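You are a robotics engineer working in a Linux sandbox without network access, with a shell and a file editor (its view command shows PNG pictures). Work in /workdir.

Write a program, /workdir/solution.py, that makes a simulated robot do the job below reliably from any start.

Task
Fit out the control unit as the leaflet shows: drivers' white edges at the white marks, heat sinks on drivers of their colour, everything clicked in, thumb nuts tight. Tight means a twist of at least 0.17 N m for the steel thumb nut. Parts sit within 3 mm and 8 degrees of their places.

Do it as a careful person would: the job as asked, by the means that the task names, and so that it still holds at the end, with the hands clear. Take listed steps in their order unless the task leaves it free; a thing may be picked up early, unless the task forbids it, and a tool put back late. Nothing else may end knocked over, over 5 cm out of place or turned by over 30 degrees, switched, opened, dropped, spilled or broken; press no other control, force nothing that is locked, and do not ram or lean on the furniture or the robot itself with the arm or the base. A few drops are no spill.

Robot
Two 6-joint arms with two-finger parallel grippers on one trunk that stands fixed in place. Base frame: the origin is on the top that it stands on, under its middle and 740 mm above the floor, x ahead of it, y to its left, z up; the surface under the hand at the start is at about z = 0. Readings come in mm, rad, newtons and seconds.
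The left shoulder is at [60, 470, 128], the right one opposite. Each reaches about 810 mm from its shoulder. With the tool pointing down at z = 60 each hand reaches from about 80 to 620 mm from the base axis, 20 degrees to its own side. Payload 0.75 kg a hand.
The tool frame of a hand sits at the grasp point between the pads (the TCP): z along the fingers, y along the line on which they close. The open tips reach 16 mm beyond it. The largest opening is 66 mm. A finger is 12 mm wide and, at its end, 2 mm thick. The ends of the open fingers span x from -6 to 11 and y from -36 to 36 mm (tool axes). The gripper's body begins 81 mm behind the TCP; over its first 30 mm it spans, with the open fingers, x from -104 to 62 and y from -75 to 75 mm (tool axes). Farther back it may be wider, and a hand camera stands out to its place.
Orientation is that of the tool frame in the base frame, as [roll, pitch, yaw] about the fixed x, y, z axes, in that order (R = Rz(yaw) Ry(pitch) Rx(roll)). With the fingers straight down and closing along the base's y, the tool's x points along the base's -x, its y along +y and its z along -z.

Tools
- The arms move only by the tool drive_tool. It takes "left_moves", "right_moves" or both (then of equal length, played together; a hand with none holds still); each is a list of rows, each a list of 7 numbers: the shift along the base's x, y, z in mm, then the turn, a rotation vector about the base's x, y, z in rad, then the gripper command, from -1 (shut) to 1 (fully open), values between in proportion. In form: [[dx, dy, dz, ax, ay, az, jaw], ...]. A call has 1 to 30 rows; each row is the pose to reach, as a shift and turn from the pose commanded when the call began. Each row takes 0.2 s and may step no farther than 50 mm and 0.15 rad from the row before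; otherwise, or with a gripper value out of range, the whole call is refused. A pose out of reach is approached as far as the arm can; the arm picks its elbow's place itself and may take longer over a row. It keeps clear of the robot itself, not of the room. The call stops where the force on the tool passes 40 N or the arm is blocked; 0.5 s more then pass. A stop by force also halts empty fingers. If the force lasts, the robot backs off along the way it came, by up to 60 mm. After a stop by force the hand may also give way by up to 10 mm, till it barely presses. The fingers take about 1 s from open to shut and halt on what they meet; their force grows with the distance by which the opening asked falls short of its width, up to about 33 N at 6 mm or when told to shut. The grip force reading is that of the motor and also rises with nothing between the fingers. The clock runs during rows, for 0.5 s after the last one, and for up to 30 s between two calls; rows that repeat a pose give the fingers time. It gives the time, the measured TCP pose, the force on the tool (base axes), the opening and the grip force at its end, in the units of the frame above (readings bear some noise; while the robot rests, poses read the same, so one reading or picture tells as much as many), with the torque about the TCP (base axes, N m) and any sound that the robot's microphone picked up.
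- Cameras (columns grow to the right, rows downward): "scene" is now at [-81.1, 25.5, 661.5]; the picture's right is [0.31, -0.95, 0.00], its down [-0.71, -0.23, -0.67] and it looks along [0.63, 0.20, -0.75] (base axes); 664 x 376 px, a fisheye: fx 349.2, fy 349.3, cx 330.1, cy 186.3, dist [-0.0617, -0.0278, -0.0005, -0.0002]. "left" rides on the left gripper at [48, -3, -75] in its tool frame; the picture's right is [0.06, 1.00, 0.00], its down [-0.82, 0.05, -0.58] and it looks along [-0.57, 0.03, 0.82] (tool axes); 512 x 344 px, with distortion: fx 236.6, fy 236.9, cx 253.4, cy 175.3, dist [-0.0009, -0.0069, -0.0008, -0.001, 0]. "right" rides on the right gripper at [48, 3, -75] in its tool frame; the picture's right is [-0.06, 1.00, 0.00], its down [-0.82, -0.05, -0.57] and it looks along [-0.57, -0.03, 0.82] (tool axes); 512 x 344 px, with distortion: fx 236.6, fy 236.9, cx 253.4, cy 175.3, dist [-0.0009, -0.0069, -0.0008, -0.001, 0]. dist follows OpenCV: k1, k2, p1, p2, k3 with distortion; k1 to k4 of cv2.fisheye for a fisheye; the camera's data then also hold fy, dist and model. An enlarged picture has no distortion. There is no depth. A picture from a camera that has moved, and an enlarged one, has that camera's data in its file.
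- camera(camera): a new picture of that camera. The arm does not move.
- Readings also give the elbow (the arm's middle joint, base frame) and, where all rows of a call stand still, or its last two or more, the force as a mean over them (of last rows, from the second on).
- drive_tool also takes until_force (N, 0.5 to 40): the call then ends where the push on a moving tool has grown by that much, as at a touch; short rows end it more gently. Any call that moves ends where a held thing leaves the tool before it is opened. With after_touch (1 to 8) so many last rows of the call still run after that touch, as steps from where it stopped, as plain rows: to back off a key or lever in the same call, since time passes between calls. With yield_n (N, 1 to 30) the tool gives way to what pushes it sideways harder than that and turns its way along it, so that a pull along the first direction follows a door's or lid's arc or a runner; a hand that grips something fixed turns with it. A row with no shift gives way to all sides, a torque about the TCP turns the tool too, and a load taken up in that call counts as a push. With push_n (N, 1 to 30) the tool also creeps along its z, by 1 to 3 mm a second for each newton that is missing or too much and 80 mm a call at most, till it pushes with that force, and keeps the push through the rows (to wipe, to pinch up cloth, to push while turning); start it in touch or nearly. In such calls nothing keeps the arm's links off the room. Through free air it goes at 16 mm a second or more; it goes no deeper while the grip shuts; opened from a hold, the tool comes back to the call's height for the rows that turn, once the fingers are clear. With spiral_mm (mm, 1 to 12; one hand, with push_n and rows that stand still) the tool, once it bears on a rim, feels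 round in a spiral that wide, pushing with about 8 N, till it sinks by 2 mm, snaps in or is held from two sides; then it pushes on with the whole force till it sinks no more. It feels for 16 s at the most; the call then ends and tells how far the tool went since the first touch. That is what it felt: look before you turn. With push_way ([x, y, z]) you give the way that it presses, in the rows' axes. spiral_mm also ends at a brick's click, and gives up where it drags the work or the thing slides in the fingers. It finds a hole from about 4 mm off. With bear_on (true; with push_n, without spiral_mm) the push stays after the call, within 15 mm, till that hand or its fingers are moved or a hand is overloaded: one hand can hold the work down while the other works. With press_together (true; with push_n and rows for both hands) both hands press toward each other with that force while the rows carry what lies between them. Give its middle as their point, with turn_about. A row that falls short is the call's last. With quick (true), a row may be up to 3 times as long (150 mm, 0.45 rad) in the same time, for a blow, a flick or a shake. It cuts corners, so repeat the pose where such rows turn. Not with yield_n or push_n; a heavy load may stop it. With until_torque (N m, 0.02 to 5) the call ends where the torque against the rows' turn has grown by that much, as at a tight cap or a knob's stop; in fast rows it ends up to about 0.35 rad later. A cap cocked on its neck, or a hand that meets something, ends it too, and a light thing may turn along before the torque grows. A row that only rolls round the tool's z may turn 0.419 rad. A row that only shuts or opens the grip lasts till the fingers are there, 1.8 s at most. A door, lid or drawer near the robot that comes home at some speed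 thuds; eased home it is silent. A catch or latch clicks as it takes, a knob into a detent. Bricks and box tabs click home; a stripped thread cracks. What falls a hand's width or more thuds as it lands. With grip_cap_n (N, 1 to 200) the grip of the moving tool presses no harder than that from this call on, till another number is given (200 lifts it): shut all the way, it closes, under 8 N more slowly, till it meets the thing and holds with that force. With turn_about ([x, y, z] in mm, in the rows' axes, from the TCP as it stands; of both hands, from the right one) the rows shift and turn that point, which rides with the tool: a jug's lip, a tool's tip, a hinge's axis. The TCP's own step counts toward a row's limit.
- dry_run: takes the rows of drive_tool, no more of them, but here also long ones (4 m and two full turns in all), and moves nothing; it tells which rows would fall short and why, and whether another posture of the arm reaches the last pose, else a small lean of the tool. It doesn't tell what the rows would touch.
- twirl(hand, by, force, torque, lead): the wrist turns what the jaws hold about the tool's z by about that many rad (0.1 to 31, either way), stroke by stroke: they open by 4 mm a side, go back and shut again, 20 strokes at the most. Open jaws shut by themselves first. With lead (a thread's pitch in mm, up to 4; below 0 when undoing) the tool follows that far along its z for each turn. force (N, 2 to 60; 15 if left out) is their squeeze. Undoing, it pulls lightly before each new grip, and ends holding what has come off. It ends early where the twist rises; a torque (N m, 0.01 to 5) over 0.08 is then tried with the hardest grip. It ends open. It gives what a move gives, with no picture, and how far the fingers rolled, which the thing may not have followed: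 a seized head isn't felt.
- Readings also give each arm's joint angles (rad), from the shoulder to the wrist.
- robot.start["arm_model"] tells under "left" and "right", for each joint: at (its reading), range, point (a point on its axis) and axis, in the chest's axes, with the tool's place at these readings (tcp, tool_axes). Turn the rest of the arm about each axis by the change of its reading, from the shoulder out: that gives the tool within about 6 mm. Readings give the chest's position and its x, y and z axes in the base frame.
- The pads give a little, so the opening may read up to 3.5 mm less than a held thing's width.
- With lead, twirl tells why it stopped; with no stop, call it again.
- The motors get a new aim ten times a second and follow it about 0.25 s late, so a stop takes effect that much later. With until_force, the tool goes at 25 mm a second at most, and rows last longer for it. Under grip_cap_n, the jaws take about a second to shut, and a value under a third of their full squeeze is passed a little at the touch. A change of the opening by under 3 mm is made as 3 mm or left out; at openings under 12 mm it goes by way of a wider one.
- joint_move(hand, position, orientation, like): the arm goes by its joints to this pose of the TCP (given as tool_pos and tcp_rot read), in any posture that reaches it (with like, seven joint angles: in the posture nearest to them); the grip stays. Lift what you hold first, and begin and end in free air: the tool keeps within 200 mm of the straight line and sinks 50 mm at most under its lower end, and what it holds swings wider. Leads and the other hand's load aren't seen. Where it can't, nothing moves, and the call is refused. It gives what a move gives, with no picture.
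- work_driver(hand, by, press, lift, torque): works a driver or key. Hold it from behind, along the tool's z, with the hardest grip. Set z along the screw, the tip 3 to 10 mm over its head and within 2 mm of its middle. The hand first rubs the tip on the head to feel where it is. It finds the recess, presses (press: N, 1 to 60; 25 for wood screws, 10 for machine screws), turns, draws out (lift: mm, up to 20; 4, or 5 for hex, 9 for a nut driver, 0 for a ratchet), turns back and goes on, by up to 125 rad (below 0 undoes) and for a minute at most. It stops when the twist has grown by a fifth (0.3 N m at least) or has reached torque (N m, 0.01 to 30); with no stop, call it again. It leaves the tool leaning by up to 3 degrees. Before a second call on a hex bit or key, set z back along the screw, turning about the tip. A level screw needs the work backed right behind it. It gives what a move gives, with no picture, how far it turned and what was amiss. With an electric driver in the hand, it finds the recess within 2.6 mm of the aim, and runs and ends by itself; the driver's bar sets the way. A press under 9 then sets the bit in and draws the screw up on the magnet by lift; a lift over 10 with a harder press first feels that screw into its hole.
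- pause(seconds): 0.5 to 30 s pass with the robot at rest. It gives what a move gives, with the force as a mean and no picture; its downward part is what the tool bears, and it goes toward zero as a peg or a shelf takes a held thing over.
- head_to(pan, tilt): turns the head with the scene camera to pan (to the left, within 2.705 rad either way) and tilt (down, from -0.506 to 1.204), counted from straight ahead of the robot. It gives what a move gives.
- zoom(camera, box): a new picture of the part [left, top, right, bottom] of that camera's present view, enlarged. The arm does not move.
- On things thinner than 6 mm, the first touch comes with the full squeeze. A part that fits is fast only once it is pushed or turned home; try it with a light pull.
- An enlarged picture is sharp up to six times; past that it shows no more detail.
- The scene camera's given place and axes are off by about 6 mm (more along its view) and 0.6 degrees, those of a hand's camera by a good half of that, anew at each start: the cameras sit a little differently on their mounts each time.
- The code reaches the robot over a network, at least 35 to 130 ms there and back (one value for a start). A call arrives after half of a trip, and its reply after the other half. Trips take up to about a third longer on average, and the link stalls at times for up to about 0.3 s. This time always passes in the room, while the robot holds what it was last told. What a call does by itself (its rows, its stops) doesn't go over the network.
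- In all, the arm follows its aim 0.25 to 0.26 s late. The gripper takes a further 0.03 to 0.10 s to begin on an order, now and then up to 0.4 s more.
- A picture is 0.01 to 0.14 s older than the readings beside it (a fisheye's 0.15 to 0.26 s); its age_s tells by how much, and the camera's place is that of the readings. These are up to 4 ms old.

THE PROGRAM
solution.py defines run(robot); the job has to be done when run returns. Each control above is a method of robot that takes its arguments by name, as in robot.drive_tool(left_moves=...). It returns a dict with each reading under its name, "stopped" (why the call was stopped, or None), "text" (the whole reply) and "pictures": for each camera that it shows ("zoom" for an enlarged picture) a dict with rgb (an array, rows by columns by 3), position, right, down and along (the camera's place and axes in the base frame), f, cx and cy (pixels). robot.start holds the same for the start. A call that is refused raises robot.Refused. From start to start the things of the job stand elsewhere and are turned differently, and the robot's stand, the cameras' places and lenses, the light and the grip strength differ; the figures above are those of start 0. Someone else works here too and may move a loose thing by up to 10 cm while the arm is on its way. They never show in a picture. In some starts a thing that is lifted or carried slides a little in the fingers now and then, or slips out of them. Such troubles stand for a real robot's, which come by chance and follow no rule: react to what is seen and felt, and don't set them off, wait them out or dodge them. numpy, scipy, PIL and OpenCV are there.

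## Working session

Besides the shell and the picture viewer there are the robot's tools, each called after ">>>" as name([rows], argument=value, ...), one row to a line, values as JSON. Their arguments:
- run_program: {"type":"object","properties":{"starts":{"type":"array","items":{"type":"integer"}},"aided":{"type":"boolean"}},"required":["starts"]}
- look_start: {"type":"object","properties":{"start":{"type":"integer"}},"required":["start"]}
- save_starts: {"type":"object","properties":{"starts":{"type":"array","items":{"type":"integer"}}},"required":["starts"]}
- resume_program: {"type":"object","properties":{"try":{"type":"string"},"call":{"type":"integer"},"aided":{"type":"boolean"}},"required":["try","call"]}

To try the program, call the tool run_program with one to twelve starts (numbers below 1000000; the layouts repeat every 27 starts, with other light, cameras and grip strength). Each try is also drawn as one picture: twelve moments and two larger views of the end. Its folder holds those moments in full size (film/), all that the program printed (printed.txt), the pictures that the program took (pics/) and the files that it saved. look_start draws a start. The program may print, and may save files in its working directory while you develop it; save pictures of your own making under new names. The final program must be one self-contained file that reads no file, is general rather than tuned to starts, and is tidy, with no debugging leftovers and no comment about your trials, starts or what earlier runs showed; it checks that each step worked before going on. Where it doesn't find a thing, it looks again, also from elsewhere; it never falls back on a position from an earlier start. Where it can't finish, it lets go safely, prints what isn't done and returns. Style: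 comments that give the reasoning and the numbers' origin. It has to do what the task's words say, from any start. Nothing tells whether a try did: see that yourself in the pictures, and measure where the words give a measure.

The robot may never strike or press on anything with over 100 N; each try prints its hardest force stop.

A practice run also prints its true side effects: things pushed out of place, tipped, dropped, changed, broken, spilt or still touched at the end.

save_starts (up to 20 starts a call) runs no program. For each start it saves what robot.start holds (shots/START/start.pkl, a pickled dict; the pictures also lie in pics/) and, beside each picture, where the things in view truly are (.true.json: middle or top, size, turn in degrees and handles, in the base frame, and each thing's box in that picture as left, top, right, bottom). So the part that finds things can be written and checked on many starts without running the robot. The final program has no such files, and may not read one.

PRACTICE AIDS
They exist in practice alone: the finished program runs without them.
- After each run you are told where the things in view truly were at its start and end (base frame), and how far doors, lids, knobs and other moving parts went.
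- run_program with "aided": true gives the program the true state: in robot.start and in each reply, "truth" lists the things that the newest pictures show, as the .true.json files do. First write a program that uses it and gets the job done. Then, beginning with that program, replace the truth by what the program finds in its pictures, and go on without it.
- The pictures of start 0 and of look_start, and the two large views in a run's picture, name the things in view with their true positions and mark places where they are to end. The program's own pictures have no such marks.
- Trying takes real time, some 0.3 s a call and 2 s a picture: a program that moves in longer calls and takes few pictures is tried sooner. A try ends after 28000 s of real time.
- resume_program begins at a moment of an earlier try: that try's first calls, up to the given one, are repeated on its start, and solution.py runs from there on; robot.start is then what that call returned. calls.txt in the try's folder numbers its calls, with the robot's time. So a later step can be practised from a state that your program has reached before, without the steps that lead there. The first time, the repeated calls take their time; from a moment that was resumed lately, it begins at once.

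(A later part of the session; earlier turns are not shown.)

```bash
cd /workdir && cat src/50_arm.py src/90_job.py
```

```text
# ------------------------------------------------------------------ the arms
# The links are those of robot.start['arm_model']: waist, shoulder, elbow and a wrist whose three axes meet.

SHOULDER = {'left': np.array([59.7, 470, 128.1]), 'right': np.array([59.7, -470, 128.1])}
JOINT_SIGNS = {'left': np.array([-1, 1, 1, -1, 1, -1]), 'right': np.ones(6)}
UPPER_ARM, FOREARM, HAND, ELBOW_BEND = 305.94, 300.0, 200.0, 0.1974
# The joints' ranges less a margin; the elbow and the wrist also stay away from their straight positions.
LOWEST = np.array([-2.9, -1.7, 0.34, -2.9, 0.35, -2.9])
HIGHEST = np.array([2.9, 1.17, 2.95, 2.9, 2.1, 2.9])
# On the way it may use a part of that margin.
ENDS = LOWEST - [0.1, 0.08, 0.1, 0.1, 0.2, 0.1], HIGHEST + [0.1, 0.03, 0.12, 0.1, 0.07, 0.1]
# A joint sticks until its aim has moved by up to this much (rad), as seen in sweeps back and forth.
STICKING = np.array([0.012, 0.055, 0.028, 0.022, 0.018, 0.014])
# By so much the places scatter where it comes to rest on the same move.
SCATTER = np.array([0.002, 0.005, 0.007, 0.003, 0.005, 0.003])
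# The joints' stiffness in N mm per rad.
SPRINGS = np.array([43, 265, 227, 10.4, 37, 10.4]) * 1e3
# Swung to and fro by these angles, a wrist joint ends within 2 mrad of its aim; else it moves in jumps of 5 to 12.
SHAKE = np.array([18, -14, 11, -9, 7, -5, 3, 0, 0]) / 1000
SHOULDER_JOINT = np.eye(6)[1]
REACH = 604.0
DOWN = np.diag([-1.0, 1.0, -1.0])


def forward(side, q):
    upper, fore = rz(q[0]) @ ry(q[1] + ELBOW_BEND), rz(q[0]) @ ry(q[1] + q[2])
    R = fore @ rz(q[3]) @ ry(q[4]) @ rz(q[5])
    return pose(R, SHOULDER[side] + UPPER_ARM * upper[:, 2] + FOREARM * fore[:, 2] + HAND * R[:, 2])


def inverse(side, T):
    """Joint angles with the elbow up; for a pose that is too far, those of the arm stretched toward it."""
    wrist = T[:3, 3] - HAND * T[:3, 2] - SHOULDER[side]
    bend = np.arccos(np.clip((wrist @ wrist - UPPER_ARM ** 2 - FOREARM ** 2) / (2 * UPPER_ARM * FOREARM), -1, 1))
    waist, elbow = np.arctan2(wrist[1], wrist[0]), bend + ELBOW_BEND
    shoulder = (np.arctan2(np.hypot(*wrist[:2]), wrist[2]) - ELBOW_BEND
                - np.arctan2(FOREARM * np.sin(bend), UPPER_ARM + FOREARM * np.cos(bend)))
    M = (rz(waist) @ ry(shoulder + elbow)).T @ T[:3, :3]
    return np.array([waist, shoulder, elbow, np.arctan2(M[1, 2], M[0, 2]), np.arccos(np.clip(M[2, 2], -1, 1)),
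                     np.arctan2(M[2, 1], -M[2, 0])])


def droop(q):
    """How far the motors must aim beyond the joints to bear the arm's weight (fitted to rests in 32 postures)."""
    fore = ry(q[1] + q[2])
    wrist = fore @ rz(q[3])
    pull = np.cross(UP, (wrist @ ry(q[4]))[:, 2])
    shoulder = 2.8 - 20 * np.sin(q[1] + ELBOW_BEND) - 17.6 * np.sin(q[1] + q[2]) - 3 * pull[1]
    return np.array([0, shoulder, -4.7, -8.4 * pull @ fore[:, 2], -4 * pull @ wrist[:, 1], 0]) / 1000


def friction(q):
    """How far each joint trails its aim for its friction, which at the shoulder grows with the load."""
    return np.array([2.3, 8.3 - 460 * droop(q)[1], 7.7, 2.5, 4.0, 2.4]) / 1000


def slack(q):
    """How far the tightest joint is from the end of its usable range."""
    return float(np.minimum(q - LOWEST, HIGHEST - q).min())


def picture_pose(picture):
    U, _, V = np.linalg.svd(np.array([picture['right'], picture['down'], picture['along']]).T)
    return pose(U @ V, picture['position'])


def swung(T, target, way, point):
    """The tool's pose T, turned about way like the target and swung about the wrist till that point of it lies on the
    line that runs along way through its place at the target. A millimetre leans it by just a quarter of a degree."""
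    wrist, turn = carry(T, (0, 0, -HAND)), rotvec(target @ inv(T)) @ way
    lever = carry(T, point) - wrist
    miss = carry(target, point) - carry(T, point) - turn * np.cross(way, lever)
    return shift(*wrist) @ pose(rotation(turn * way + np.cross(way, miss) / (lever @ way))) @ shift(*-wrist) @ T


class Trouble(Exception):
    """A step did not come out as it should."""


class Stopped(Trouble):
    """The robot ended a move early."""


class Lost(Trouble):
    """A thing is not where it was thought to be."""


class Link:
    """The robot's controls and its newest readings."""

    def __init__(self, robot):
        self.robot, self.angles, self.sounds = robot, {}, []
        self.take(robot.start)

    def take(self, reply):
        self.last = reply
        self.sounds += [reply['heard']] if reply.get('heard') else []
        for side in SHOULDER:
            q = np.array(reply[f'{side}_joint angles'])[[0, 1, 3, 4, 5, 6]] * JOINT_SIGNS[side]
            # The place of the TCP is read more finely than the joints' angles that it comes from.
            change = wrap(inverse(side, pose(forward(side, q)[:3, :3], reply[f'{side}_tool_pos'])) - q)
            self.angles[side] = q + change * (np.abs(change).max() < 0.03)
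        return reply

    def snapped(self, since):
        return any('snap' in sound or 'click' in sound for sound in self.sounds[since:])

    def do(self, control, **arguments):
        return self.take(getattr(self.robot, control)(**arguments))

    def zoom(self, camera, box):
        return self.robot.zoom(camera=camera, box=[round(float(b), 1) for b in box])['pictures']['zoom']


class Arm:
    """One arm. Poses are the true ones of its fingers: the readings, corrected by the calibration."""

    def __init__(self, link, side, lens):
        self.link, self.side, self.lens = link, side, lens
        self.base, self.offsets, self.flange = EYE, np.zeros(6), EYE
        self.sights = []                        # joint angles, the unit's pose in the tool frame, and its true pose
        self.mount = self.eye = inv(forward(side, self.q)) @ picture_pose(lens)     # the camera as told, and as it is
        self.tint = View(lens, EYE).tint
        self.aim, self.jaw = self.q, 1.0
        self.lead = np.zeros(6)                 # the way that each joint has turned last
        self.rests = 0                          # how often it has rested since the robot last shifted its aim
        self.bias = np.zeros(6)                 # what its friction has lately needed beyond the usual
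        self.held = self.grasp = None           # the part between the fingers
        self.taken = self.grip = None           # its pose in the tool frame: when it was taken, and when last seen

    def reading(self, name):
        return self.link.last[f'{self.side}_{name}']

    @property
    def q(self):
        return self.link.angles[self.side]

    @property
    def opening(self):
        return self.reading('gripper_width')

    @property
    def T(self):
        return self.place(self.q)

    def place(self, q):
        return self.base @ forward(self.side, q + self.offsets) @ self.flange

    def solve(self, T):
        q = inverse(self.side, inv(self.base) @ T @ inv(self.flange)) - self.offsets
        return np.r_[q[:5], wrap(q[5])]

    def within_reach(self, T):
        """The pose T, drawn level toward the shoulder by as much as it lies out of reach."""
        wrist = carry(inv(self.base) @ T @ inv(self.flange), (0, 0, -HAND)) - SHOULDER[self.side]
        excess = norm(wrist[:2]) - np.sqrt(max(REACH ** 2 - wrist[2] ** 2, 0))
        return shift(*(-max(excess, 0) * unit(wrist[:2]))) @ T

    def calibrate(self):
        """Fits the place of its base, its joints' offsets and its flange to the sights."""
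        spreads = np.array([8, 8, 3, 0.01, 0.01, 0.02] + [0.05] * 6 + [1, 1, 1.5, 0.003, 0.003, 0.003])
        foot, weights, x = shift(*SHOULDER[self.side][:2]), np.ones(len(self.sights)), np.zeros(18)

        def misses(x):
            base, self.offsets, flange = (x * spreads).reshape(3, 6)
            self.base, self.flange = foot @ step(base) @ inv(foot), step(flange)
            return np.array([gap(true, self.place(q) @ seen) for q, seen, true in self.sights]) / [0.3, 0.3, 0.3, 0.002, 0.002, 0.0012]

        for _ in range(3):
            x = least_squares(lambda x: np.r_[x, (misses(x) * weights[:, None]).ravel()], x, method='lm', ftol=1e-4, diff_step=None).x
            weights = 1 / np.sqrt(1 + (misses(x) ** 2).mean(1) / 2)
        log('  calibrate', np.sqrt((misses(x) ** 2).mean(0)), (x * spreads / np.r_[1, 1, 1, [DEG] * 9, 1, 1, 1, [DEG] * 3]))

    def hold(self, part, grasp, grip):
        """Notes a part between the fingers, which centre it and line it up with their pads."""
        closing, grip = grip[:3, grasp.axis], grip.copy()
        if part.kind != 'nut':
            grip[:3, :3] = rotation(np.cross(closing, [0, np.sign(closing[1]), 0])) @ grip[:3, :3]
        grip[1, 3] -= carry(grip, part.shape.middle)[1]
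        self.held, self.grasp, self.taken, self.grip, part.T = part, grasp, grip, grip, None

    def bodies(self):
        """What of the hand hides things from its camera."""
        return [(fingers(round(self.opening * 2) / 2), self.T)] + ([(self.held.shape, self.T @ self.grip)] if self.held else [])

    def look(self, points, margin=0.0):
        """An enlarged picture that shows these points with so many mm round them."""
        lens, X = self.lens, carry(inv(self.T @ self.eye), np.atleast_2d(points))
        depth = np.maximum(X[:, 2:], 30)
        at, pad = lens['f'] * X[:, :2] / depth + [lens['cx'], lens['cy']], lens['f'] * margin / depth
        size = np.array(lens['rgb'].shape[1::-1], float)
        low, high = np.clip((at - pad).min(0), 0, size), np.clip((at + pad).max(0), 0, size)
        # The shapes are true to about 0.2 mm: more than 6 pixels a mm would only show their faults.
        half = size / 2 * np.clip(max(((high - low) / size).max(), lens['f'] / depth.min() / 6), 1 / 6, 1)
        middle = np.clip((low + high) / 2, half, size - half)
        return View(self.link.zoom(self.side, [*(middle - half), *(middle + half)]), self.T @ self.eye, self.tint)

    def rows(self, aims):
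        A, *rest = (forward(self.side, q + droop(q) + self.bias) for q in (self.aim, *aims))
        rows, turn = [], np.zeros(3)
        for B in rest:
            # Past half a turn the rotation vector goes on growing rather than flipping over.
            w = rotvec(B[:3, :3] @ A[:3, :3].T)
            turn = min(w, w - 2 * np.pi * unit(w), key=lambda v: norm(v - turn))
            rows.append([*map(float, B[:3, 3] - A[:3, 3]), *map(float, turn), self.jaw])
        return {f'{self.side}_moves': rows}

    def allowed(self, T, spare):
        """The robot keeps the hand well away from the arm's own base, and only it knows just how far."""
        inward = SHOULDER[self.side][:2] - carry(T, TIP)[:2]
        if norm(inward) > 215:
            return True
        way = np.linspace(self.aim, self.solve(shift(*-60 * unit(inward), 130) @ T), 9)[1:]
        way = [*way, self.solve(shift(*spare * unit(inward)) @ T)]
        short = self.link.robot.dry_run(**self.rows(way)).get(f'{self.side} hand would fall short', '')
        return str(len(way)) not in short.split('(')[0]

    def follow(self, aims, **options):
        """Moves the aim through these joint angles, a row each, or more where a step is too long."""
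        path, aims = [], np.clip(aims, *ENDS)
        for start, end in zip([self.aim, *aims], aims):
            n = 1
            while True:
                poses = [forward(self.side, start + (end - start) * k / n) for k in range(n + 1)]
                steps = np.array([gap(A, B) for A, B in zip(poses, poses[1:])])
                turn = 0.135 if np.abs(end - start)[:5].max() > 1e-9 else 0.3        # a mere roll may be faster
                if np.linalg.norm(steps[:, :3], axis=1).max() < 44 and np.linalg.norm(steps[:, 3:], axis=1).max() < turn:
                    break
                n += 1 + n // 4
            path += [start + (end - start) * k / n for k in range(1, n + 1)]
            self.lead = np.clip(self.lead + (end - start) / friction(end), -1, 1)
        # 20 rows turn by less than half a turn, so that their rotation vectors stay unambiguous.
        for first in range(0, len(path), 20):
            reply = self.link.do('drive_tool', **self.rows(path[first:first + 20]), **options)
            self.aim = path[first:first + 20][-1]
            behind = np.abs(self.aim - self.q).max()
            short = 'short by' in reply['text'] or behind > 0.4
            if short or reply['stopped'] or 'now the measured one' in reply['text'] or 'push_n' in options:
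                self.aim, self.lead, self.rests, self.bias = self.q, np.zeros(6), 0, np.zeros(6)
            self.check(reply)
            if short and behind > 0.1:
                raise Stopped(f'the {self.side} arm has fallen short')
        return reply

    def check(self, reply):
        # The thinnest part, a fuse, keeps the fingers more than 3 mm apart.
        if self.held and self.jaw == -1 and (self.opening < 1.5 or 'left the tool' in (reply['stopped'] or '')):
            part, self.held = self.held, None
            part.hints = [carry(self.T @ self.grip, part.shape.middle)]
            raise Trouble(f'the {part.name} has slipped out of the {self.side} hand')
        if reply['stopped']:
            raise Stopped(reply['stopped'])

    def rested(self):
        """Rows count from the robot's own aim, which stops and falling short shift unseen. At rest in free air
        the joints tell where it is, but for where they happen to stick: so it is the mean of all the rests that
        counts, and what is left of each is put down to friction."""
        error, self.rests = self.aim - self.q - self.lead * friction(self.q), self.rests + 1
        change = error - np.clip(0.6 * error, -SCATTER, SCATTER)
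        log('      rested', error * 1000, self.rests, self.bias * 1000)
        self.aim, self.bias = self.aim - change, (self.bias + change) * (1 - 1 / self.rests)

    def relax(self):
        """Ends any push or pull, and stays where it is."""
        self.follow([self.q] * 2)
        self.lead = np.zeros(6)

    def open_to(self, width, **options):
        self.jaw = float(np.clip(width / 33 - 1, -1, 1))
        return self.follow([self.aim] * 2, **options)

    def roll_to(self, angle, **options):
        return self.follow([np.r_[self.aim[:5], angle]], **options)

    def come_in(self, target, way, back=25.0):
        """Arrives at the target along the direction way, from so many mm back, with every joint last moved as it
        moves on that way. Then the joints' friction holds the hand off its aim by the same amount each time,
        and the hand goes straight on when the aim does."""
        goal = self.solve(target)
        start, before = (goal + wrap(self.solve(self.within_reach(shift(*-way * d) @ target)) - goal) for d in (back, 6))
        turning = np.where(goal - before < -1e-3, -1, 1)
        aim = goal + turning * friction(goal)
        wound = aim - turning * np.maximum(turning * (goal - start), 1.3 * STICKING)
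        self.follow([aim + start - goal, wound, wound, *(wound + (aim - wound) * k for k in (0.4, 0.7, 0.9, 1, 1, 1))])
        self.rested()

    def settle(self, target, way):
        """Comes in until the wrist can do the rest."""
        for _ in range(3):
            self.come_in(target, way)
            miss = carry(self.T, TIP) - carry(target, TIP)
            log('    settle', miss, rotvec(self.T @ inv(target)) / DEG)
            if norm(np.cross(miss, way)) < 2.0 and norm(miss) < 4.0 and norm(gap(self.T, target)[3:]) < 1.0 * DEG:
                break

    def steer(self, target, way, point, advance):
        """Goes on along way by so many mm, and onto the target's line."""
        start = swung(self.T, target, way, point)
        self.glide([shift(*way * d) @ start for d in np.linspace(0, advance, int(advance / 4) + 2)[1:]])

    def trim(self, target, way, point, reach, fine=0.35, drop=0.0):
        """Swings a point of the tool onto the target's line, till no wrist joint puts it off by more than fine mm,
        nor what reaches so far out from the tool's axis. With drop, this is to hold after a dip by that much."""
        level = carry(self.T, point)[2] - drop
        for _ in range(5):
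            q = self.dipped(self.q, point, level if drop else None)
            change = wrap(self.solve(swung(self.place(q), target, way, point)) - q)
            wrong = np.abs(change) * [0, 0, 0, HAND * np.sin(q[4]), HAND, reach] > fine
            log('    trim', change[3:] * 1000)
            if not wrong.any():
                break
            aim = np.where(wrong, self.q + change, self.aim)
            self.follow([aim + wrong * angle for angle in SHAKE])
            self.aim, self.lead = aim + 0.6 * wrong * (self.q - aim), self.lead * ~wrong

    def dipped(self, q, point, level):
        """The joint angles q with the shoulder turned till that point of the tool is at that level."""
        for _ in range(3 if level is not None else 0):
            here, on = (carry(self.place(q + SHOULDER_JOINT * angle), point)[2] for angle in (0, 1e-3))
            q = q + SHOULDER_JOINT * 1e-3 * (level - here) / (on - here)
        return q

    def dip(self, point, drop, force, others=None):
        """Lowers a point of the tool by drop mm, and on till it bears with that force or a few mm more. Only the
        shoulder turns, and the others aim where they are: they stay stuck, so the way is a known arc without their jumps."""
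        at, lead = carry(self.T, point), SHOULDER_JOINT * (-1 if drop < 0 and not force else 1)
        aim = self.dipped(self.q, point, at[2] - drop) + lead * (friction(self.q) + self.leaning(-UP * force, at))
        start, aim = (np.where(SHOULDER_JOINT, shoulder, self.q if others is None else others) for shoulder in (self.aim, aim))
        self.follow([*np.linspace(start, aim, int(abs(drop) / 3) + 3)[1:], aim])
        self.lead = lead

    def leaning(self, force, point):
        """By how much the aim must go beyond the joints for that point of the hand to press with that force (N)."""
        local = carry(inv(self.T), point)
        slopes = np.array([carry(self.place(self.q + 1e-4 * axis), local) - point for axis in np.eye(6)]) / 1e-4
        return slopes @ force / SPRINGS

    def glide(self, poses, **options):
        """Goes on from where the hand is through these poses. A joint that turns back is first given its slack."""
        q, lead, half, aims = self.q, self.lead, friction(self.q), []
        sag = self.aim - q - lead * half
        for T in poses:
            new = q + wrap(self.solve(self.within_reach(T)) - q)
            turned = np.where(np.abs(new - q) > 0.0012, np.sign(new - q), lead)
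            if (turned * lead < 0).any():
                aims.append(q + sag + turned * half)
            q, lead = new, turned
            aims.append(q + sag + lead * half)
        reply = self.follow([*aims, aims[-1]], **options)
        self.lead = lead
        return reply

# ------------------------------------------------------------------ the job

class Job(Worker):
    def plan(self, part):
        """A route to the part's seat, or else a detour that begins with its first entry, or None."""
        fittings = self.fittings(part)
        return self.route(part, self.takings(part, part.T), fittings) or self.detour(part, self.takings(part, part.T, np.inf), fittings)

    def fetch(self, part):
        """Takes the part up, and passes it on if it has to be turned."""
        plan = None if part.T is None else self.plan(part)
        if plan is None:
            if part.T is None or not self.inspect(part, carry(part.T, part.shape.middle), 25):
                self.search(part)
            plan = self.plan(part)
        for _ in range(3):
            if plan is None:
                raise Trouble(f'no hand can take the {part.name} where it lies')
            log('PLAN', part.name, len(plan), plan[0].arm.side, plan[0].grasp.axis, plan[0].grasp.cost, plan[0].cost, plan[-1].arm.side, plan[-1].grasp.cost, plan[-1].cost)
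            if self.approach(plan[0], part):
                break
            plan = self.plan(part)
        else:
            raise Trouble(f'the {part.name} looks different from each side')
        self.take(plan[0], part)
        if len(plan) == 2:
            self.put_aside(plan[0].arm)
        elif plan[1] is not None:
            self.hand_over(plan[0].arm, plan[1], plan[2])

    def put_aside(self, arm):
        """Lays the held part down where it can be taken better."""
        part = arm.held
        held = Option(0, arm, arm.grasp._replace(T=inv(arm.grip)), arm.T @ arm.grip, arm.opening)
        detour = self.detour(part, [held], self.fittings(part))
        if detour is None:
            raise Trouble(f'there is no room to lay the {part.name} down')
        log('ASIDE', part.name, detour[1].T[:3, 3])
        self.lay_down(detour[1])

    def deliver(self, arm):
        """Fits the held part if the way it is held allows that."""
        part = arm.held
        fittings = [option for option in self.fittings(part) if option.arm is arm and option.grasp.number == arm.grasp.number
                    and self.still_fits(arm, inv(self.unit) @ option.T)]
        if not fittings:
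            return self.put_aside(arm)
        seat = inv(self.unit) @ fittings[0].T
        self.line_up(arm, seat)
        {'bridge': self.set_on_studs, 'nut': self.screw_on}.get(part.kind, self.click_in)(fittings[0], seat)

    def back_off(self):
        """After a mishap, takes both hands away from whatever they may be touching."""
        for arm in sorted(self.arms, key=lambda arm: arm.held is not None):
            arm.relax()
            if arm.T[2, 3] < 230:
                start = arm.T
                way = UP if arm.held else -start[:3, 2]
                arm.glide([shift(*way * d) @ start for d in (3, 8, 15, 30, 30)])
            arm.rested()

    def install(self, part):
        mishap = None
        for _ in range(10):
            try:
                if mishap:
                    self.back_off()
                    if isinstance(mishap, Lost) or (part.T is None and not self.holder(part)):
                        self.survey()
                    mishap = None
                if part.on_stud:
                    self.tighten(self.reach_for(part), part)
                elif not self.holder(part):
                    self.fetch(part)
                if self.holder(part):
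                    self.deliver(self.holder(part))
            except Trouble as trouble:
                log('TROUBLE', trouble)
                mishap = trouble
            if part.fitted:
                return
        raise mishap or Trouble(f'the {part.name} cannot be brought to its place')

    def clear_hands(self):
        """Lays down whatever is still held, and draws both hands away from the work."""
        for _ in range(3):
            try:
                self.back_off()
                for arm in self.arms:
                    if arm.held:
                        self.put_aside(arm)
                    self.park(arm)
                return
            except Trouble as trouble:
                print(f'While clearing the hands: {trouble}')


def run(robot):
    job = Job(robot)
    try:
        job.set_up()
        for part in job.parts:
            job.install(part)
    except (Trouble, robot.Refused) as trouble:
        print(f'Giving up: {trouble}')
    if job.unit is not None:
        job.clear_hands()
    missing = [part.name for part in job.parts if not part.fitted]
    print('Not fitted: ' + ', '.join(missing) if missing else 'The control unit is fitted out.')
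```

```bash
cd /workdir && cat src/60_room.py src/65_grasps.py
```

```text
# ------------------------------------------------------------------ where everything is, and moving through it

def nearest(points, bodies, beyond=60.0):
    """Least distance of the points from the (shape, pose) pairs, or beyond if that is less."""
    for shape, T in bodies:
        local = (points - T[:3, 3]) @ T[:3, :3]
        local = local[((local > shape.low - beyond) & (local < shape.high + beyond)).all(1)]
        if len(local):
            beyond = min(beyond, shape.distance(local).min())
    return beyond


class Room:
    """The arms, the unit, the parts and what stands about."""

    def __init__(self, robot):
        self.link = Link(robot)
        self.arms = [Arm(self.link, side, robot.start['pictures'][side]) for side in SHOULDER]
        self.parts = parts_in_order()
        self.unit = self.leaflet = None
        self.racks = {}                 # shape: pose
        self.fixed = [(ARM_BASE, shift(*place[:2])) for place in SHOULDER.values()] + [(HEAD_POST, EYE)]

    def other(self, arm):
        return self.arms[arm is self.arms[0]]

    def holder(self, part):
        return next((arm for arm in self.arms if arm.held is part), None)

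    def fitted(self):
        return [(part.shape, self.unit @ part.seat) for part in self.parts if part.fitted]

    def bodies(self, but=None):
        """All that stands on the table."""
        loose = [(part.shape, part.T) for part in self.parts if part.T is not None and not part.fitted and part is not but]
        return [(UNIT, self.unit), (LEAFLET, self.leaflet), *self.racks.items(), *self.fitted(), *loose, *self.fixed]

    def clearance(self, arm, q, opening, bodies, load=None):
        """How near the fingers with their load come to the bodies, and how near the rest of the arm comes to
        them or to the table."""
        T = arm.place(q)
        on_fingers, on_hand = (carry(T, points) for points in hand_points(round(opening)))
        if load is not None:
            on_fingers = np.vstack([on_fingers, carry(T, load)])
        elbow = SHOULDER[arm.side] + UPPER_ARM * (rz(q[0]) @ ry(q[1] + ELBOW_BEND))[:, 2]
        forearm = np.linspace(elbow, carry(T, (0, 0, -HAND)), 12)
        # A stud could pass between the hand's points, so the unit's corners are tried against the hand too.
        studs = carry(self.unit, [(side * POST_X, BACK_ROW, STUD_TOP) for side in SIDES])
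        return nearest(on_fingers, bodies, 30), min(nearest(on_hand, bodies), on_hand[:, 2].min(), nearest(studs, [(HAND_BODY, T)]),
                                                    nearest(forearm, [(LEAFLET, self.leaflet)], 100) - 40)

    def home(self, arm, waist):
        """Joint angles with the hand drawn in and high up, where it can turn freely."""
        q = arm.solve(pose(DOWN, SHOULDER[arm.side] * [1, 1, 0] + [230, 0, 260]))
        return np.r_[waist, q[1:5], 0.0]

    def travel(self, arm, goal):
        """Takes the hand to the goal, as high as it has to go over what lies between; by way of home if need be."""
        other = self.other(arm)
        bodies = self.bodies() + [(HAND_BODY, other.T), *other.bodies()]
        load = None if arm.held is None else carry(arm.grip, arm.held.shape.edge_at[::12])
        opening, start = max(arm.opening, 33 * (arm.jaw + 1)), arm.q

        def raised(q, rise):
            return np.clip(q + wrap(arm.solve(arm.within_reach(shift(z=rise) @ arm.place(q))) - q), *ENDS) if rise else q

        def room_at(q):
            points = carry(arm.place(q), TIP[None] if load is None else np.vstack([TIP, load]))
            return min(*self.clearance(arm, q, opening, bodies, load), points[:, 2].min() - 5)

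        def over(stations):
            """The way through the stations, raised where it is tight, and the least room along it."""
            line = [start]
            for a, b in zip(stations, stations[1:]):
                steps = max(np.abs(b - a).max() / 0.12, norm(arm.place(a)[:3, 3] - arm.place(b)[:3, 3]) / 25)
                line += list(np.linspace(a, b, int(steps) + 2)[1:])
            rises = [next((rise for rise in range(0, 160, 15) if room_at(raised(q, rise)) > 18), 0) for q in line]
            # The hand trails its aim by more than a row, so it goes up two rows early and comes down two late.
            rises = [max(rises[max(k - 2, 0):k + 3]) for k in range(len(line))]
            middle = [raised(q, rise) for q, rise in zip(line, rises)]
            up = [raised(start, rise) for rise in range(15, rises[0], 15)]
            down = [raised(goal, rise) for rise in range(0, rises[-1], 15)][::-1]
            return [*up, *middle[:1] * 2, *middle[1:], *middle[-1:], *down], min(map(room_at, middle + up[1:] + down[:-2]))

        here, there = (np.r_[self.home(arm, q[0])[:5], q[5]] for q in (start, goal))
        enough, tried = min(15, room_at(start) - 2, room_at(goal) - 2), []
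        for stations in ([start, goal], [start, there, goal], [start, here, goal], [start, here, there, goal]):
            tried.append(over(stations))
            if tried[-1][1] > max(enough, 5):
                break
        way, room = max(tried, key=lambda entry: entry[1])
        log('  travel', arm.side, len(tried), len(way), room)
        if room < min(enough, 3):
            raise Trouble(f'the {arm.side} hand has no free way')
        arm.aim, arm.bias = arm.aim + arm.bias, np.zeros(6)
        arm.follow(way)

    def park(self, arm):
        """Out of the way of the other arm."""
        if abs(arm.q[0]) > 0.1 or norm(arm.q[1:5] - self.home(arm, 0)[1:5]) > 0.2:
            self.travel(arm, np.r_[self.home(arm, 0)[:5], arm.q[5]])

    # -------------------------------------------------------------- the scene camera

    def plan_view(self):
        """A plan of the table, taken with both arms swung out of the picture."""
        for arm in self.arms:
            if self.unit is not None:
                self.park(arm)
            arm.follow([self.home(arm, 0.9 * np.sign(SHOULDER[arm.side][1]))])
        self.link.do('head_to', pan=0.0, tilt=1.0)
        lens = self.link.robot.camera(camera='scene')['pictures']['scene']
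        corners = [[(x, y, 0) for x in xs for y in (y0, y0 + 360)] for xs in ((-40, 310), (280, 680)) for y0 in (-660, -340, -20, 300)]
        plan = stitched(lens, [self.link.zoom('scene', scene_box(lens, points)) for points in corners])
        for arm in self.arms:
            arm.follow([self.home(arm, 0)])
        return plan

    def survey(self):
        """Finds the unit, what stands about and every part that is still loose."""
        survey = Survey(self.plan_view())
        for shape, T in self.fixed:
            survey.explain(shape, T, wholly=True, doubt=12)
        self.unit = survey.unit()
        for shape, T in [(UNIT, self.unit), *self.fitted()]:
            survey.explain(shape, T)
        self.leaflet = survey.leaflet()
        survey.explain(LEAFLET, self.leaflet, wholly=True, doubt=8)
        self.racks = dict(survey.racks())
        for shape, T in self.racks.items():
            survey.explain(shape, T)
        loose = [part for part in self.parts if not part.fitted and not self.holder(part)]
        for part in loose:
            part.T = None
            if part.kind == 'bridge':
                found = survey.best(part.shape, survey.peaks(part.colour, 100, BRIDGE_TOP, 2), 2, 60)
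                if found and found.share > 0.3:
                    survey.explain(part.shape, found.T)
                    part.T = found.T
        for part, found in survey.parts([part for part in loose if part.kind != 'bridge'], self.unit):
            if found.share > 0.1 and found.score > 0.2:
                part.T = found.T

    # -------------------------------------------------------------- calibration

    def calibrate_eye(self, arm):
        """Finds how the camera really sits on the hand from the fingers that it sees."""
        tool = inv(arm.mount)
        prior = adjoint(tool).T @ stiffness([2.5, 2.5, 4, 0.2, 0.2, 0.2]) @ adjoint(tool)
        for width in (66, 20):
            arm.open_to(width)
            view = arm.look(carry(arm.T, [TIP + [0, side * width / 2, -10] for side in SIDES]), 16)
            view.T = EYE
            found = max((fit(view, fingers(round(arm.opening, 1)), shift(z=depth) @ tool, prior, reach, expected=tool)
                         for depth, reach in ((0, 1), (0, 5), (-5, 4), (5, 4))), key=lambda f: f.score)
            log('eye', arm.side, found.score, gap(inv(arm.mount), found.T))
            if found.score > 0.35:
                tool, prior = found.T, prior + found.info
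                arm.eye = inv(tool)

    def viewpoints(self, arm, point, distance, count):
        """Postures that show a point well from about that distance and differ as much as they can."""
        random, bodies, postures = np.random.default_rng(0), self.bodies(), []
        for _ in range(600):
            # The fingers leave free the part of the picture that lies less than 25 degrees off their direction.
            R = rotation([*random.uniform(-0.75, 0.75, 2), 0]) @ DOWN @ rz(random.uniform(-np.pi, np.pi))
            camera = point - random.uniform(0.89, 1.11) * distance * R @ ry(-16 * DEG)[:, 2]
            q = arm.solve(pose(R, camera - R @ arm.eye[:3, 3]))
            if slack(q) > 0.15 and camera[2] > point[2] + 0.73 * distance and np.greater(self.clearance(arm, q, 66, bodies), (29, 50)).all():
                if cast(bodies, camera, unit(point - camera)[None])[0][0] > norm(point - camera) - 35:
                    postures.append(q)
        if not postures:
            return []
        chosen = [min(postures, key=lambda q: abs(q[3]) + abs(q[4] - 1.3) + abs(q[5]))]
        while len(chosen) < min(count, len(postures)):
            chosen.append(max(postures, key=lambda q: min(norm((q - c) * [1, 2, 2, 2, 2, 0.6]) for c in chosen)))
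        return sorted(chosen, key=lambda q: q[5])

    def calibrate_arm(self, arm):
        """The joints read up to 5 degrees wrong. Views of the unit from several postures tell by how much."""
        arm.open_to(66)
        middle = shift(z=PCB_TOP)
        for q in self.viewpoints(arm, carry(self.unit, middle[:3, 3]), 243, 7):
            self.travel(arm, q)
            arm.follow([q] * 3)
            view = arm.look(carry(self.unit, middle[:3, 3]), 125)
            found = locate(view, UNIT, [self.unit @ pose(rz(a * DEG)) for a in (-8, -4, 0, 4, 8)], 50, [30, 30, 20, 5, 5, 8],
                           blind=arm.bodies(), level=False, tries=3)
            found = fit(view, UNIT, found.T, stiffness([30, 30, 30, 5, 5, 5]), 3, arm.bodies(), arm.bodies(), most=1200)
            log('unit view', arm.side, found.score, found.count, gap(self.unit, found.T))
            if found.score > 0.45:
                arm.sights.append((arm.q, inv(arm.T) @ found.T @ middle, self.unit @ middle))
                arm.calibrate()
        if len(arm.sights) < 4:
            raise Trouble(f'the {arm.side} hand has too few good views of the unit')
        self.park(arm)

    def set_up(self):
        for arm in self.arms:
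            # Drawing in first keeps the hand clear of whatever stands in front of it.
            arm.follow([np.r_[arm.q[0], self.home(arm, 0)[1:5], arm.q[5]], self.home(arm, 0)])
            self.calibrate_eye(arm)
        self.survey()
        for arm in self.arms[::-1]:
            self.calibrate_arm(arm)

# ------------------------------------------------------------------ ways to hold the parts

# T is the tool's pose in the part's frame; axis is the part's axis along which the fingers close.
Grasp = collections.namedtuple('Grasp', 'number T axis width upright cost')
# A way to work on a part that has the pose T, with the fingers opened so far.
Option = collections.namedtuple('Option', 'cost arm grasp T opening')

# For each kind: closing axis, the box whose two faces the pads may take, and a cost. The fuses, the relay and
# the blocks leave their upper ends free when held by their narrow sides: that is where the other hand takes them.
# Grasps that cost CARRY_ONLY or more are not for fitting, those of ASIDE_ONLY only for laying a part elsewhere.
CARRY_ONLY, ASIDE_ONLY = 20, 40
PINCHES = {
    'driver': [(0, (18, 25, 0, 5.4), 0), (1, (18, 25, 0, 5.6), 4), (2, (18, 25, -5.8, CHIP_TOP), ASIDE_ONLY)],
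    'sink': [(1, (14, 14, 0, 13), 0), (0, (14, 14, 0, 13), 1), (2, (14, 14, 0, 13), CARRY_ONLY)],
    'fuse': [(0, (4.4, 18, 0, 12.4), 0), (1, (4.6, 18.2, 0, 9), CARRY_ONLY), (2, (4.6, 18, -6.6, 12.4), ASIDE_ONLY)],
    'relay': [(0, (14, 28, 0, 24), 0), (1, (14, 28, 0, 18), CARRY_ONLY), (2, (14, 28, -5.8, 24), ASIDE_ONLY)],
    'block': [(0, (12, 22, 0, 15), 0), (1, (12, 22, 0, 11), CARRY_ONLY), (2, (12, 22, -7.8, 15), ASIDE_ONLY)],
    'bridge': [(1, (40, 50, 0, BRIDGE_TOP), 0)],
    'nut': [(axis, (23.6, 23.6, 0, NUT_TOP), 0 if axis < 2 else ASIDE_ONLY) for axis in range(3)],
    'fan': [(axis, (40, 40, 0, 15), 0) for axis in (0, 1)] + [(2, (40, 40, 0, 15), CARRY_ONLY)],
}
HANDS_APART = 20.0
DEEPEST, SPARE = 9.5, 0.8       # how far the tips go down a face at most, and how far they stay from its end


@functools.cache
def grasps_of(kind):
    """The hand may tilt about the line between its pads. If it comes askew, the pads turn the part as they shut."""
    grasps = []
    for axis, (width, depth, low, high), cost in PINCHES[kind]:
        size, middle = np.array([width, depth, high - low]), np.array([0, 0, (low + high) / 2])
        for k, sign, flip, tilt, skew in itertools.product(np.delete(range(3), axis), SIDES, SIDES, np.arange(-48, 49, 8) * DEG, (0, -0.35, 0.35)):
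            straight = sign * np.eye(3)[k]
            closing = rotation(skew * straight)[:, axis]
            z = rotation(tilt * closing) @ straight
            R = np.column_stack([np.cross(flip * closing, z), flip * closing, z])
            # Of a tilted tip, the lower corner counts; the pad's middle stays on the middle of the face.
            deep = min(DEEPEST, size[k] - SPARE - 5 * abs(np.sin(tilt)))
            tip = middle + straight * (0.7 * deep - size[k] / 2) + z * 0.3 * deep / np.cos(tilt)
            # A nut must lie on the axis that the wrist rolls about.
            T = pose(R, tip - R @ (TIP * [kind != 'nut', 1, 1]))
            awkward = abs(tilt) / DEG * 0.12 + max(abs(tilt) / DEG - 32, 0) * 0.3 + CARRY_ONLY * (kind == 'nut' and tilt != 0 and not cost)
            grasps.append(Grasp(len(grasps), T, axis, size[axis] + 20 * abs(skew), straight[2] < 0,
                                (ASIDE_ONLY + 10 if skew else cost) + awkward))
    return grasps


def pokes_of(part, lean):
    """Like grasps, but with the shut fingertips on its top, across a heat sink's fins. A part that has wedged
    askew comes free when its higher end is pressed; lean is its turn about its x and y."""
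    uphill = np.clip(np.array([-lean[1], lean[0]]) / (4 * DEG), -1, 1)
    top = np.r_[uphill * np.maximum(part.shape.high[:2] - [4, 5], 0), part.shape.high[2]]
    return [grasp._replace(T=pose(grasp.T[:3, :3], top - grasp.T[:3, :3] @ TIP), width=0.0)
            for grasp in grasps_of(part.kind) if grasp.upright and grasp.axis == 0 and grasp.cost < CARRY_ONLY]


def pulled_back(T, distance):
    return T @ shift(z=-distance)


@functools.cache
def hands_apart(kind, first, second):
    """The room between two hands that hold a part by these of its grasps; 0 if their fingers would touch."""
    a, b = grasps_of(kind)[first], grasps_of(kind)[second]
    if nearest(carry(b.T, hand_points(round(b.width + 6))[0]), [(fingers(round(a.width)), a.T)], 5) < 0:
        return 0.0
    return min(nearest(carry(p.T, np.vstack(hand_points(round(p.width + 10)))), [(HAND_BODY, q.T)]) for p, q in ((a, b), (b, a)))


class Planner(Room):
    def options(self, arm, part, twins, grasps, rise):
        """The ways in which the arm can work on the part at one of its twin poses and rise straight up from there, best first."""
        bodies = [(shape, at) for shape, at in self.bodies(but=part) if norm(carry(at, shape.middle) - twins[0][:3, 3]) < shape.radius + 400]
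        # Far from the unit the arm's heights are some mm off; the table is then as low as the part seems to lie.
        found, floor = [], min(carry(twins[0], part.shape.corners)[:, 2].min(), 0)
        for twin, grasp in itertools.product(twins, grasps):
            tool = twin @ grasp.T
            lean = np.arccos(np.clip(-tool[2, 2], -1, 1))
            if lean > 60 * DEG:
                continue
            q, above = arm.solve(tool), arm.solve(shift(z=rise) @ tool)
            free = min(slack(q), slack(above))
            if free < 0 or abs(q[5] - above[5]) > 1:
                continue
            for play, cost in ((5.0, 0), (2.5, 3)):
                opening = max(grasp.width + 2 * play, 13)
                fingers_room, hand_room = self.clearance(arm, q, opening, bodies)
                fingers_room = min(fingers_room, carry(tool, hand_points(round(opening))[0])[:, 2].min() - floor + 0.3)
                if fingers_room > 0.4 and hand_room > 5 and arm.allowed(tool, 3):
                    cost += 6 * (not arm.allowed(tool, 11)) + 4 * part.failures[arm.side, grasp.number]
                    cost += grasp.cost + lean / DEG * 0.05 + 25 * max(0.25 - free, 0) + 0.3 * max(25 - hand_room, 0) + 0.1 * abs(q[5])
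                    found.append(Option(cost, arm, grasp, twin, opening))
                    break
        return sorted(found, key=lambda option: option.cost)

    def fittings(self, part):
        """The ways to set the part into its seat. A nut is turned about the tool's axis, so the hand can't tilt against
        it; where no arm reaches its stud upright, both lean a little, which the pads take up."""
        seat, grasps = self.unit @ part.seat, [grasp for grasp in grasps_of(part.kind) if grasp.upright and grasp.cost < CARRY_ONLY]
        for lean in range(8) if part.kind == 'nut' else (0,):
            found = []
            for arm in self.arms:
                R = rotation(lean * DEG * unit(np.cross(UP, SHOULDER[arm.side] - seat[:3, 3]))) @ seat[:3, :3]
                found += self.options(arm, part, part.twins(pose(R, seat[:3, 3])), grasps, part.rim + 11)
            if found:
                break
        return sorted(found, key=lambda option: option.cost)

    def takings(self, part, T, limit=ASIDE_ONLY):
        twins, grasps = part.twins(T)[:3] if part.kind == 'nut' else [T], [grasp for grasp in grasps_of(part.kind) if grasp.cost < limit]
        return sorted((option for arm in self.arms for option in self.options(arm, part, twins, grasps, 8)), key=lambda option: option.cost)

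    def meeting(self, part, giver, given, taker, taken):
        """A pose in the air at which one hand can take the part from the other, given the two grasps."""
        a, b = given.T[:3, 2], taken.T[:3, 2]
        apart = unit(a - b)
        down = unit(a + b) if norm(a + b) > 0.1 else given.T[:3, 0]
        own, across = np.column_stack([apart, down, np.cross(apart, down)]), unit(SHOULDER[taker.side] - SHOULDER[giver.side])
        found, bodies = [], self.bodies(but=part)
        for x, y, z, yaw, swing in itertools.product((170, 230, 290), (-90, 0, 90), (90, 150, 210), (-0.5, 0, 0.5), np.arange(-1.2, 1.3, 0.4)):
            R = rz(yaw) @ ry(swing) @ np.column_stack([across, -UP, np.cross(across, -UP)]) @ own.T
            T = pose(R, (x, y, z))
            postures = giver.solve(T @ given.T), taker.solve(T @ taken.T), taker.solve(pulled_back(T @ taken.T, 60))
            free = min(map(slack, postures))
            if free > 0.08:
                found.append((z / 60 + abs(swing) + abs(yaw) + 15 * max(0.35 - free, 0), T, postures))
        for cost, T, postures in sorted(found, key=lambda entry: entry[0])[:60]:
            if all(min(self.clearance(arm, q, 40, bodies)) > 25 for arm, q in zip((giver, taker, taker), postures)):
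                return T
        return None

    def route(self, part, takings, fittings):
        """The best way from one of the takings to the seat: (taking, meeting or None, fitting), or None if there is none."""
        pairs = sorted(itertools.product(takings, fittings), key=lambda pair: pair[0].cost + pair[1].cost)
        for taking, fitting in pairs:
            if taking.arm is fitting.arm and taking.grasp is fitting.grasp:
                return taking, None, fitting
        # What stands upright is better laid down within the other arm's reach than passed on in the air.
        crossed = [(taking, fitting, hands_apart(part.kind, taking.grasp.number, fitting.grasp.number)) for taking, fitting in pairs
                   if taking.arm is not fitting.arm and taking.grasp.axis != fitting.grasp.axis and not taking.grasp.upright]
        crossed.sort(key=lambda entry: entry[0].cost + entry[1].cost + 0.3 * max(HANDS_APART + 15 - entry[2], 0))
        for taking, fitting, _ in [entry for entry in crossed if entry[2] > HANDS_APART][:8]:
            meeting = self.meeting(part, taking.arm, taking.grasp, fitting.arm, fitting.grasp)
            if meeting is not None:
                return taking, meeting, fitting
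        return None

    def free_poses(self, part, T):
        """Poses on free spots between the arms: on the side that is lowest at T, then on those it usually lies on."""
        bodies, found = self.bodies(but=part), []
        upper = np.abs(T[2, :3]).argmax()
        sides = [(upper, np.sign(T[2, upper]))] + ([(0, 1), (0, -1)] if part.lying else [(2, 1)])
        for axis, sign in dict.fromkeys(sides):
            level, rests = Rotation.align_vectors([UP], [sign * T[:3, axis]])[0].as_matrix() @ T[:3, :3], []
            for yaw in np.arange(12) * np.pi / 6:
                spots = []
                for x, y in itertools.product(range(120, 440, 25), range(-200, 201, 25)):
                    rest = part.resting(rz(yaw) @ level, (x, y, 0))
                    room = nearest(carry(rest, part.shape.edge_at[::25]), bodies, 45)
                    if room > 12:
                        spots.append((np.hypot(x - 180, 2.5 * y) / 10 - room + norm(gap(T, rest)[3:]), rest))
                spots.sort(key=lambda entry: entry[0])
                rests += spots[:24:8]
            found.append([rest for _, rest in sorted(rests, key=lambda entry: entry[0])])
        return [rest for rests in found for rest in rests]

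    def detour(self, part, takings, fittings):
        """A way to take the part and to lay it down where a route begins, or failing that anywhere: (taking, laying) or None."""
        anywhere = None
        for rest in self.free_poses(part, takings[0].T) if takings else ():
            ways = [(taking, laying) for taking in takings[:40]
                    for laying in self.options(taking.arm, part, [rest @ inv(takings[0].T) @ taking.T], [taking.grasp], 8)]
            if ways:
                way = min(ways, key=lambda way: way[0].cost + way[1].cost)
                anywhere = anywhere or way
                if self.route(part, self.takings(part, rest), fittings):
                    return way
        return anywhere
```

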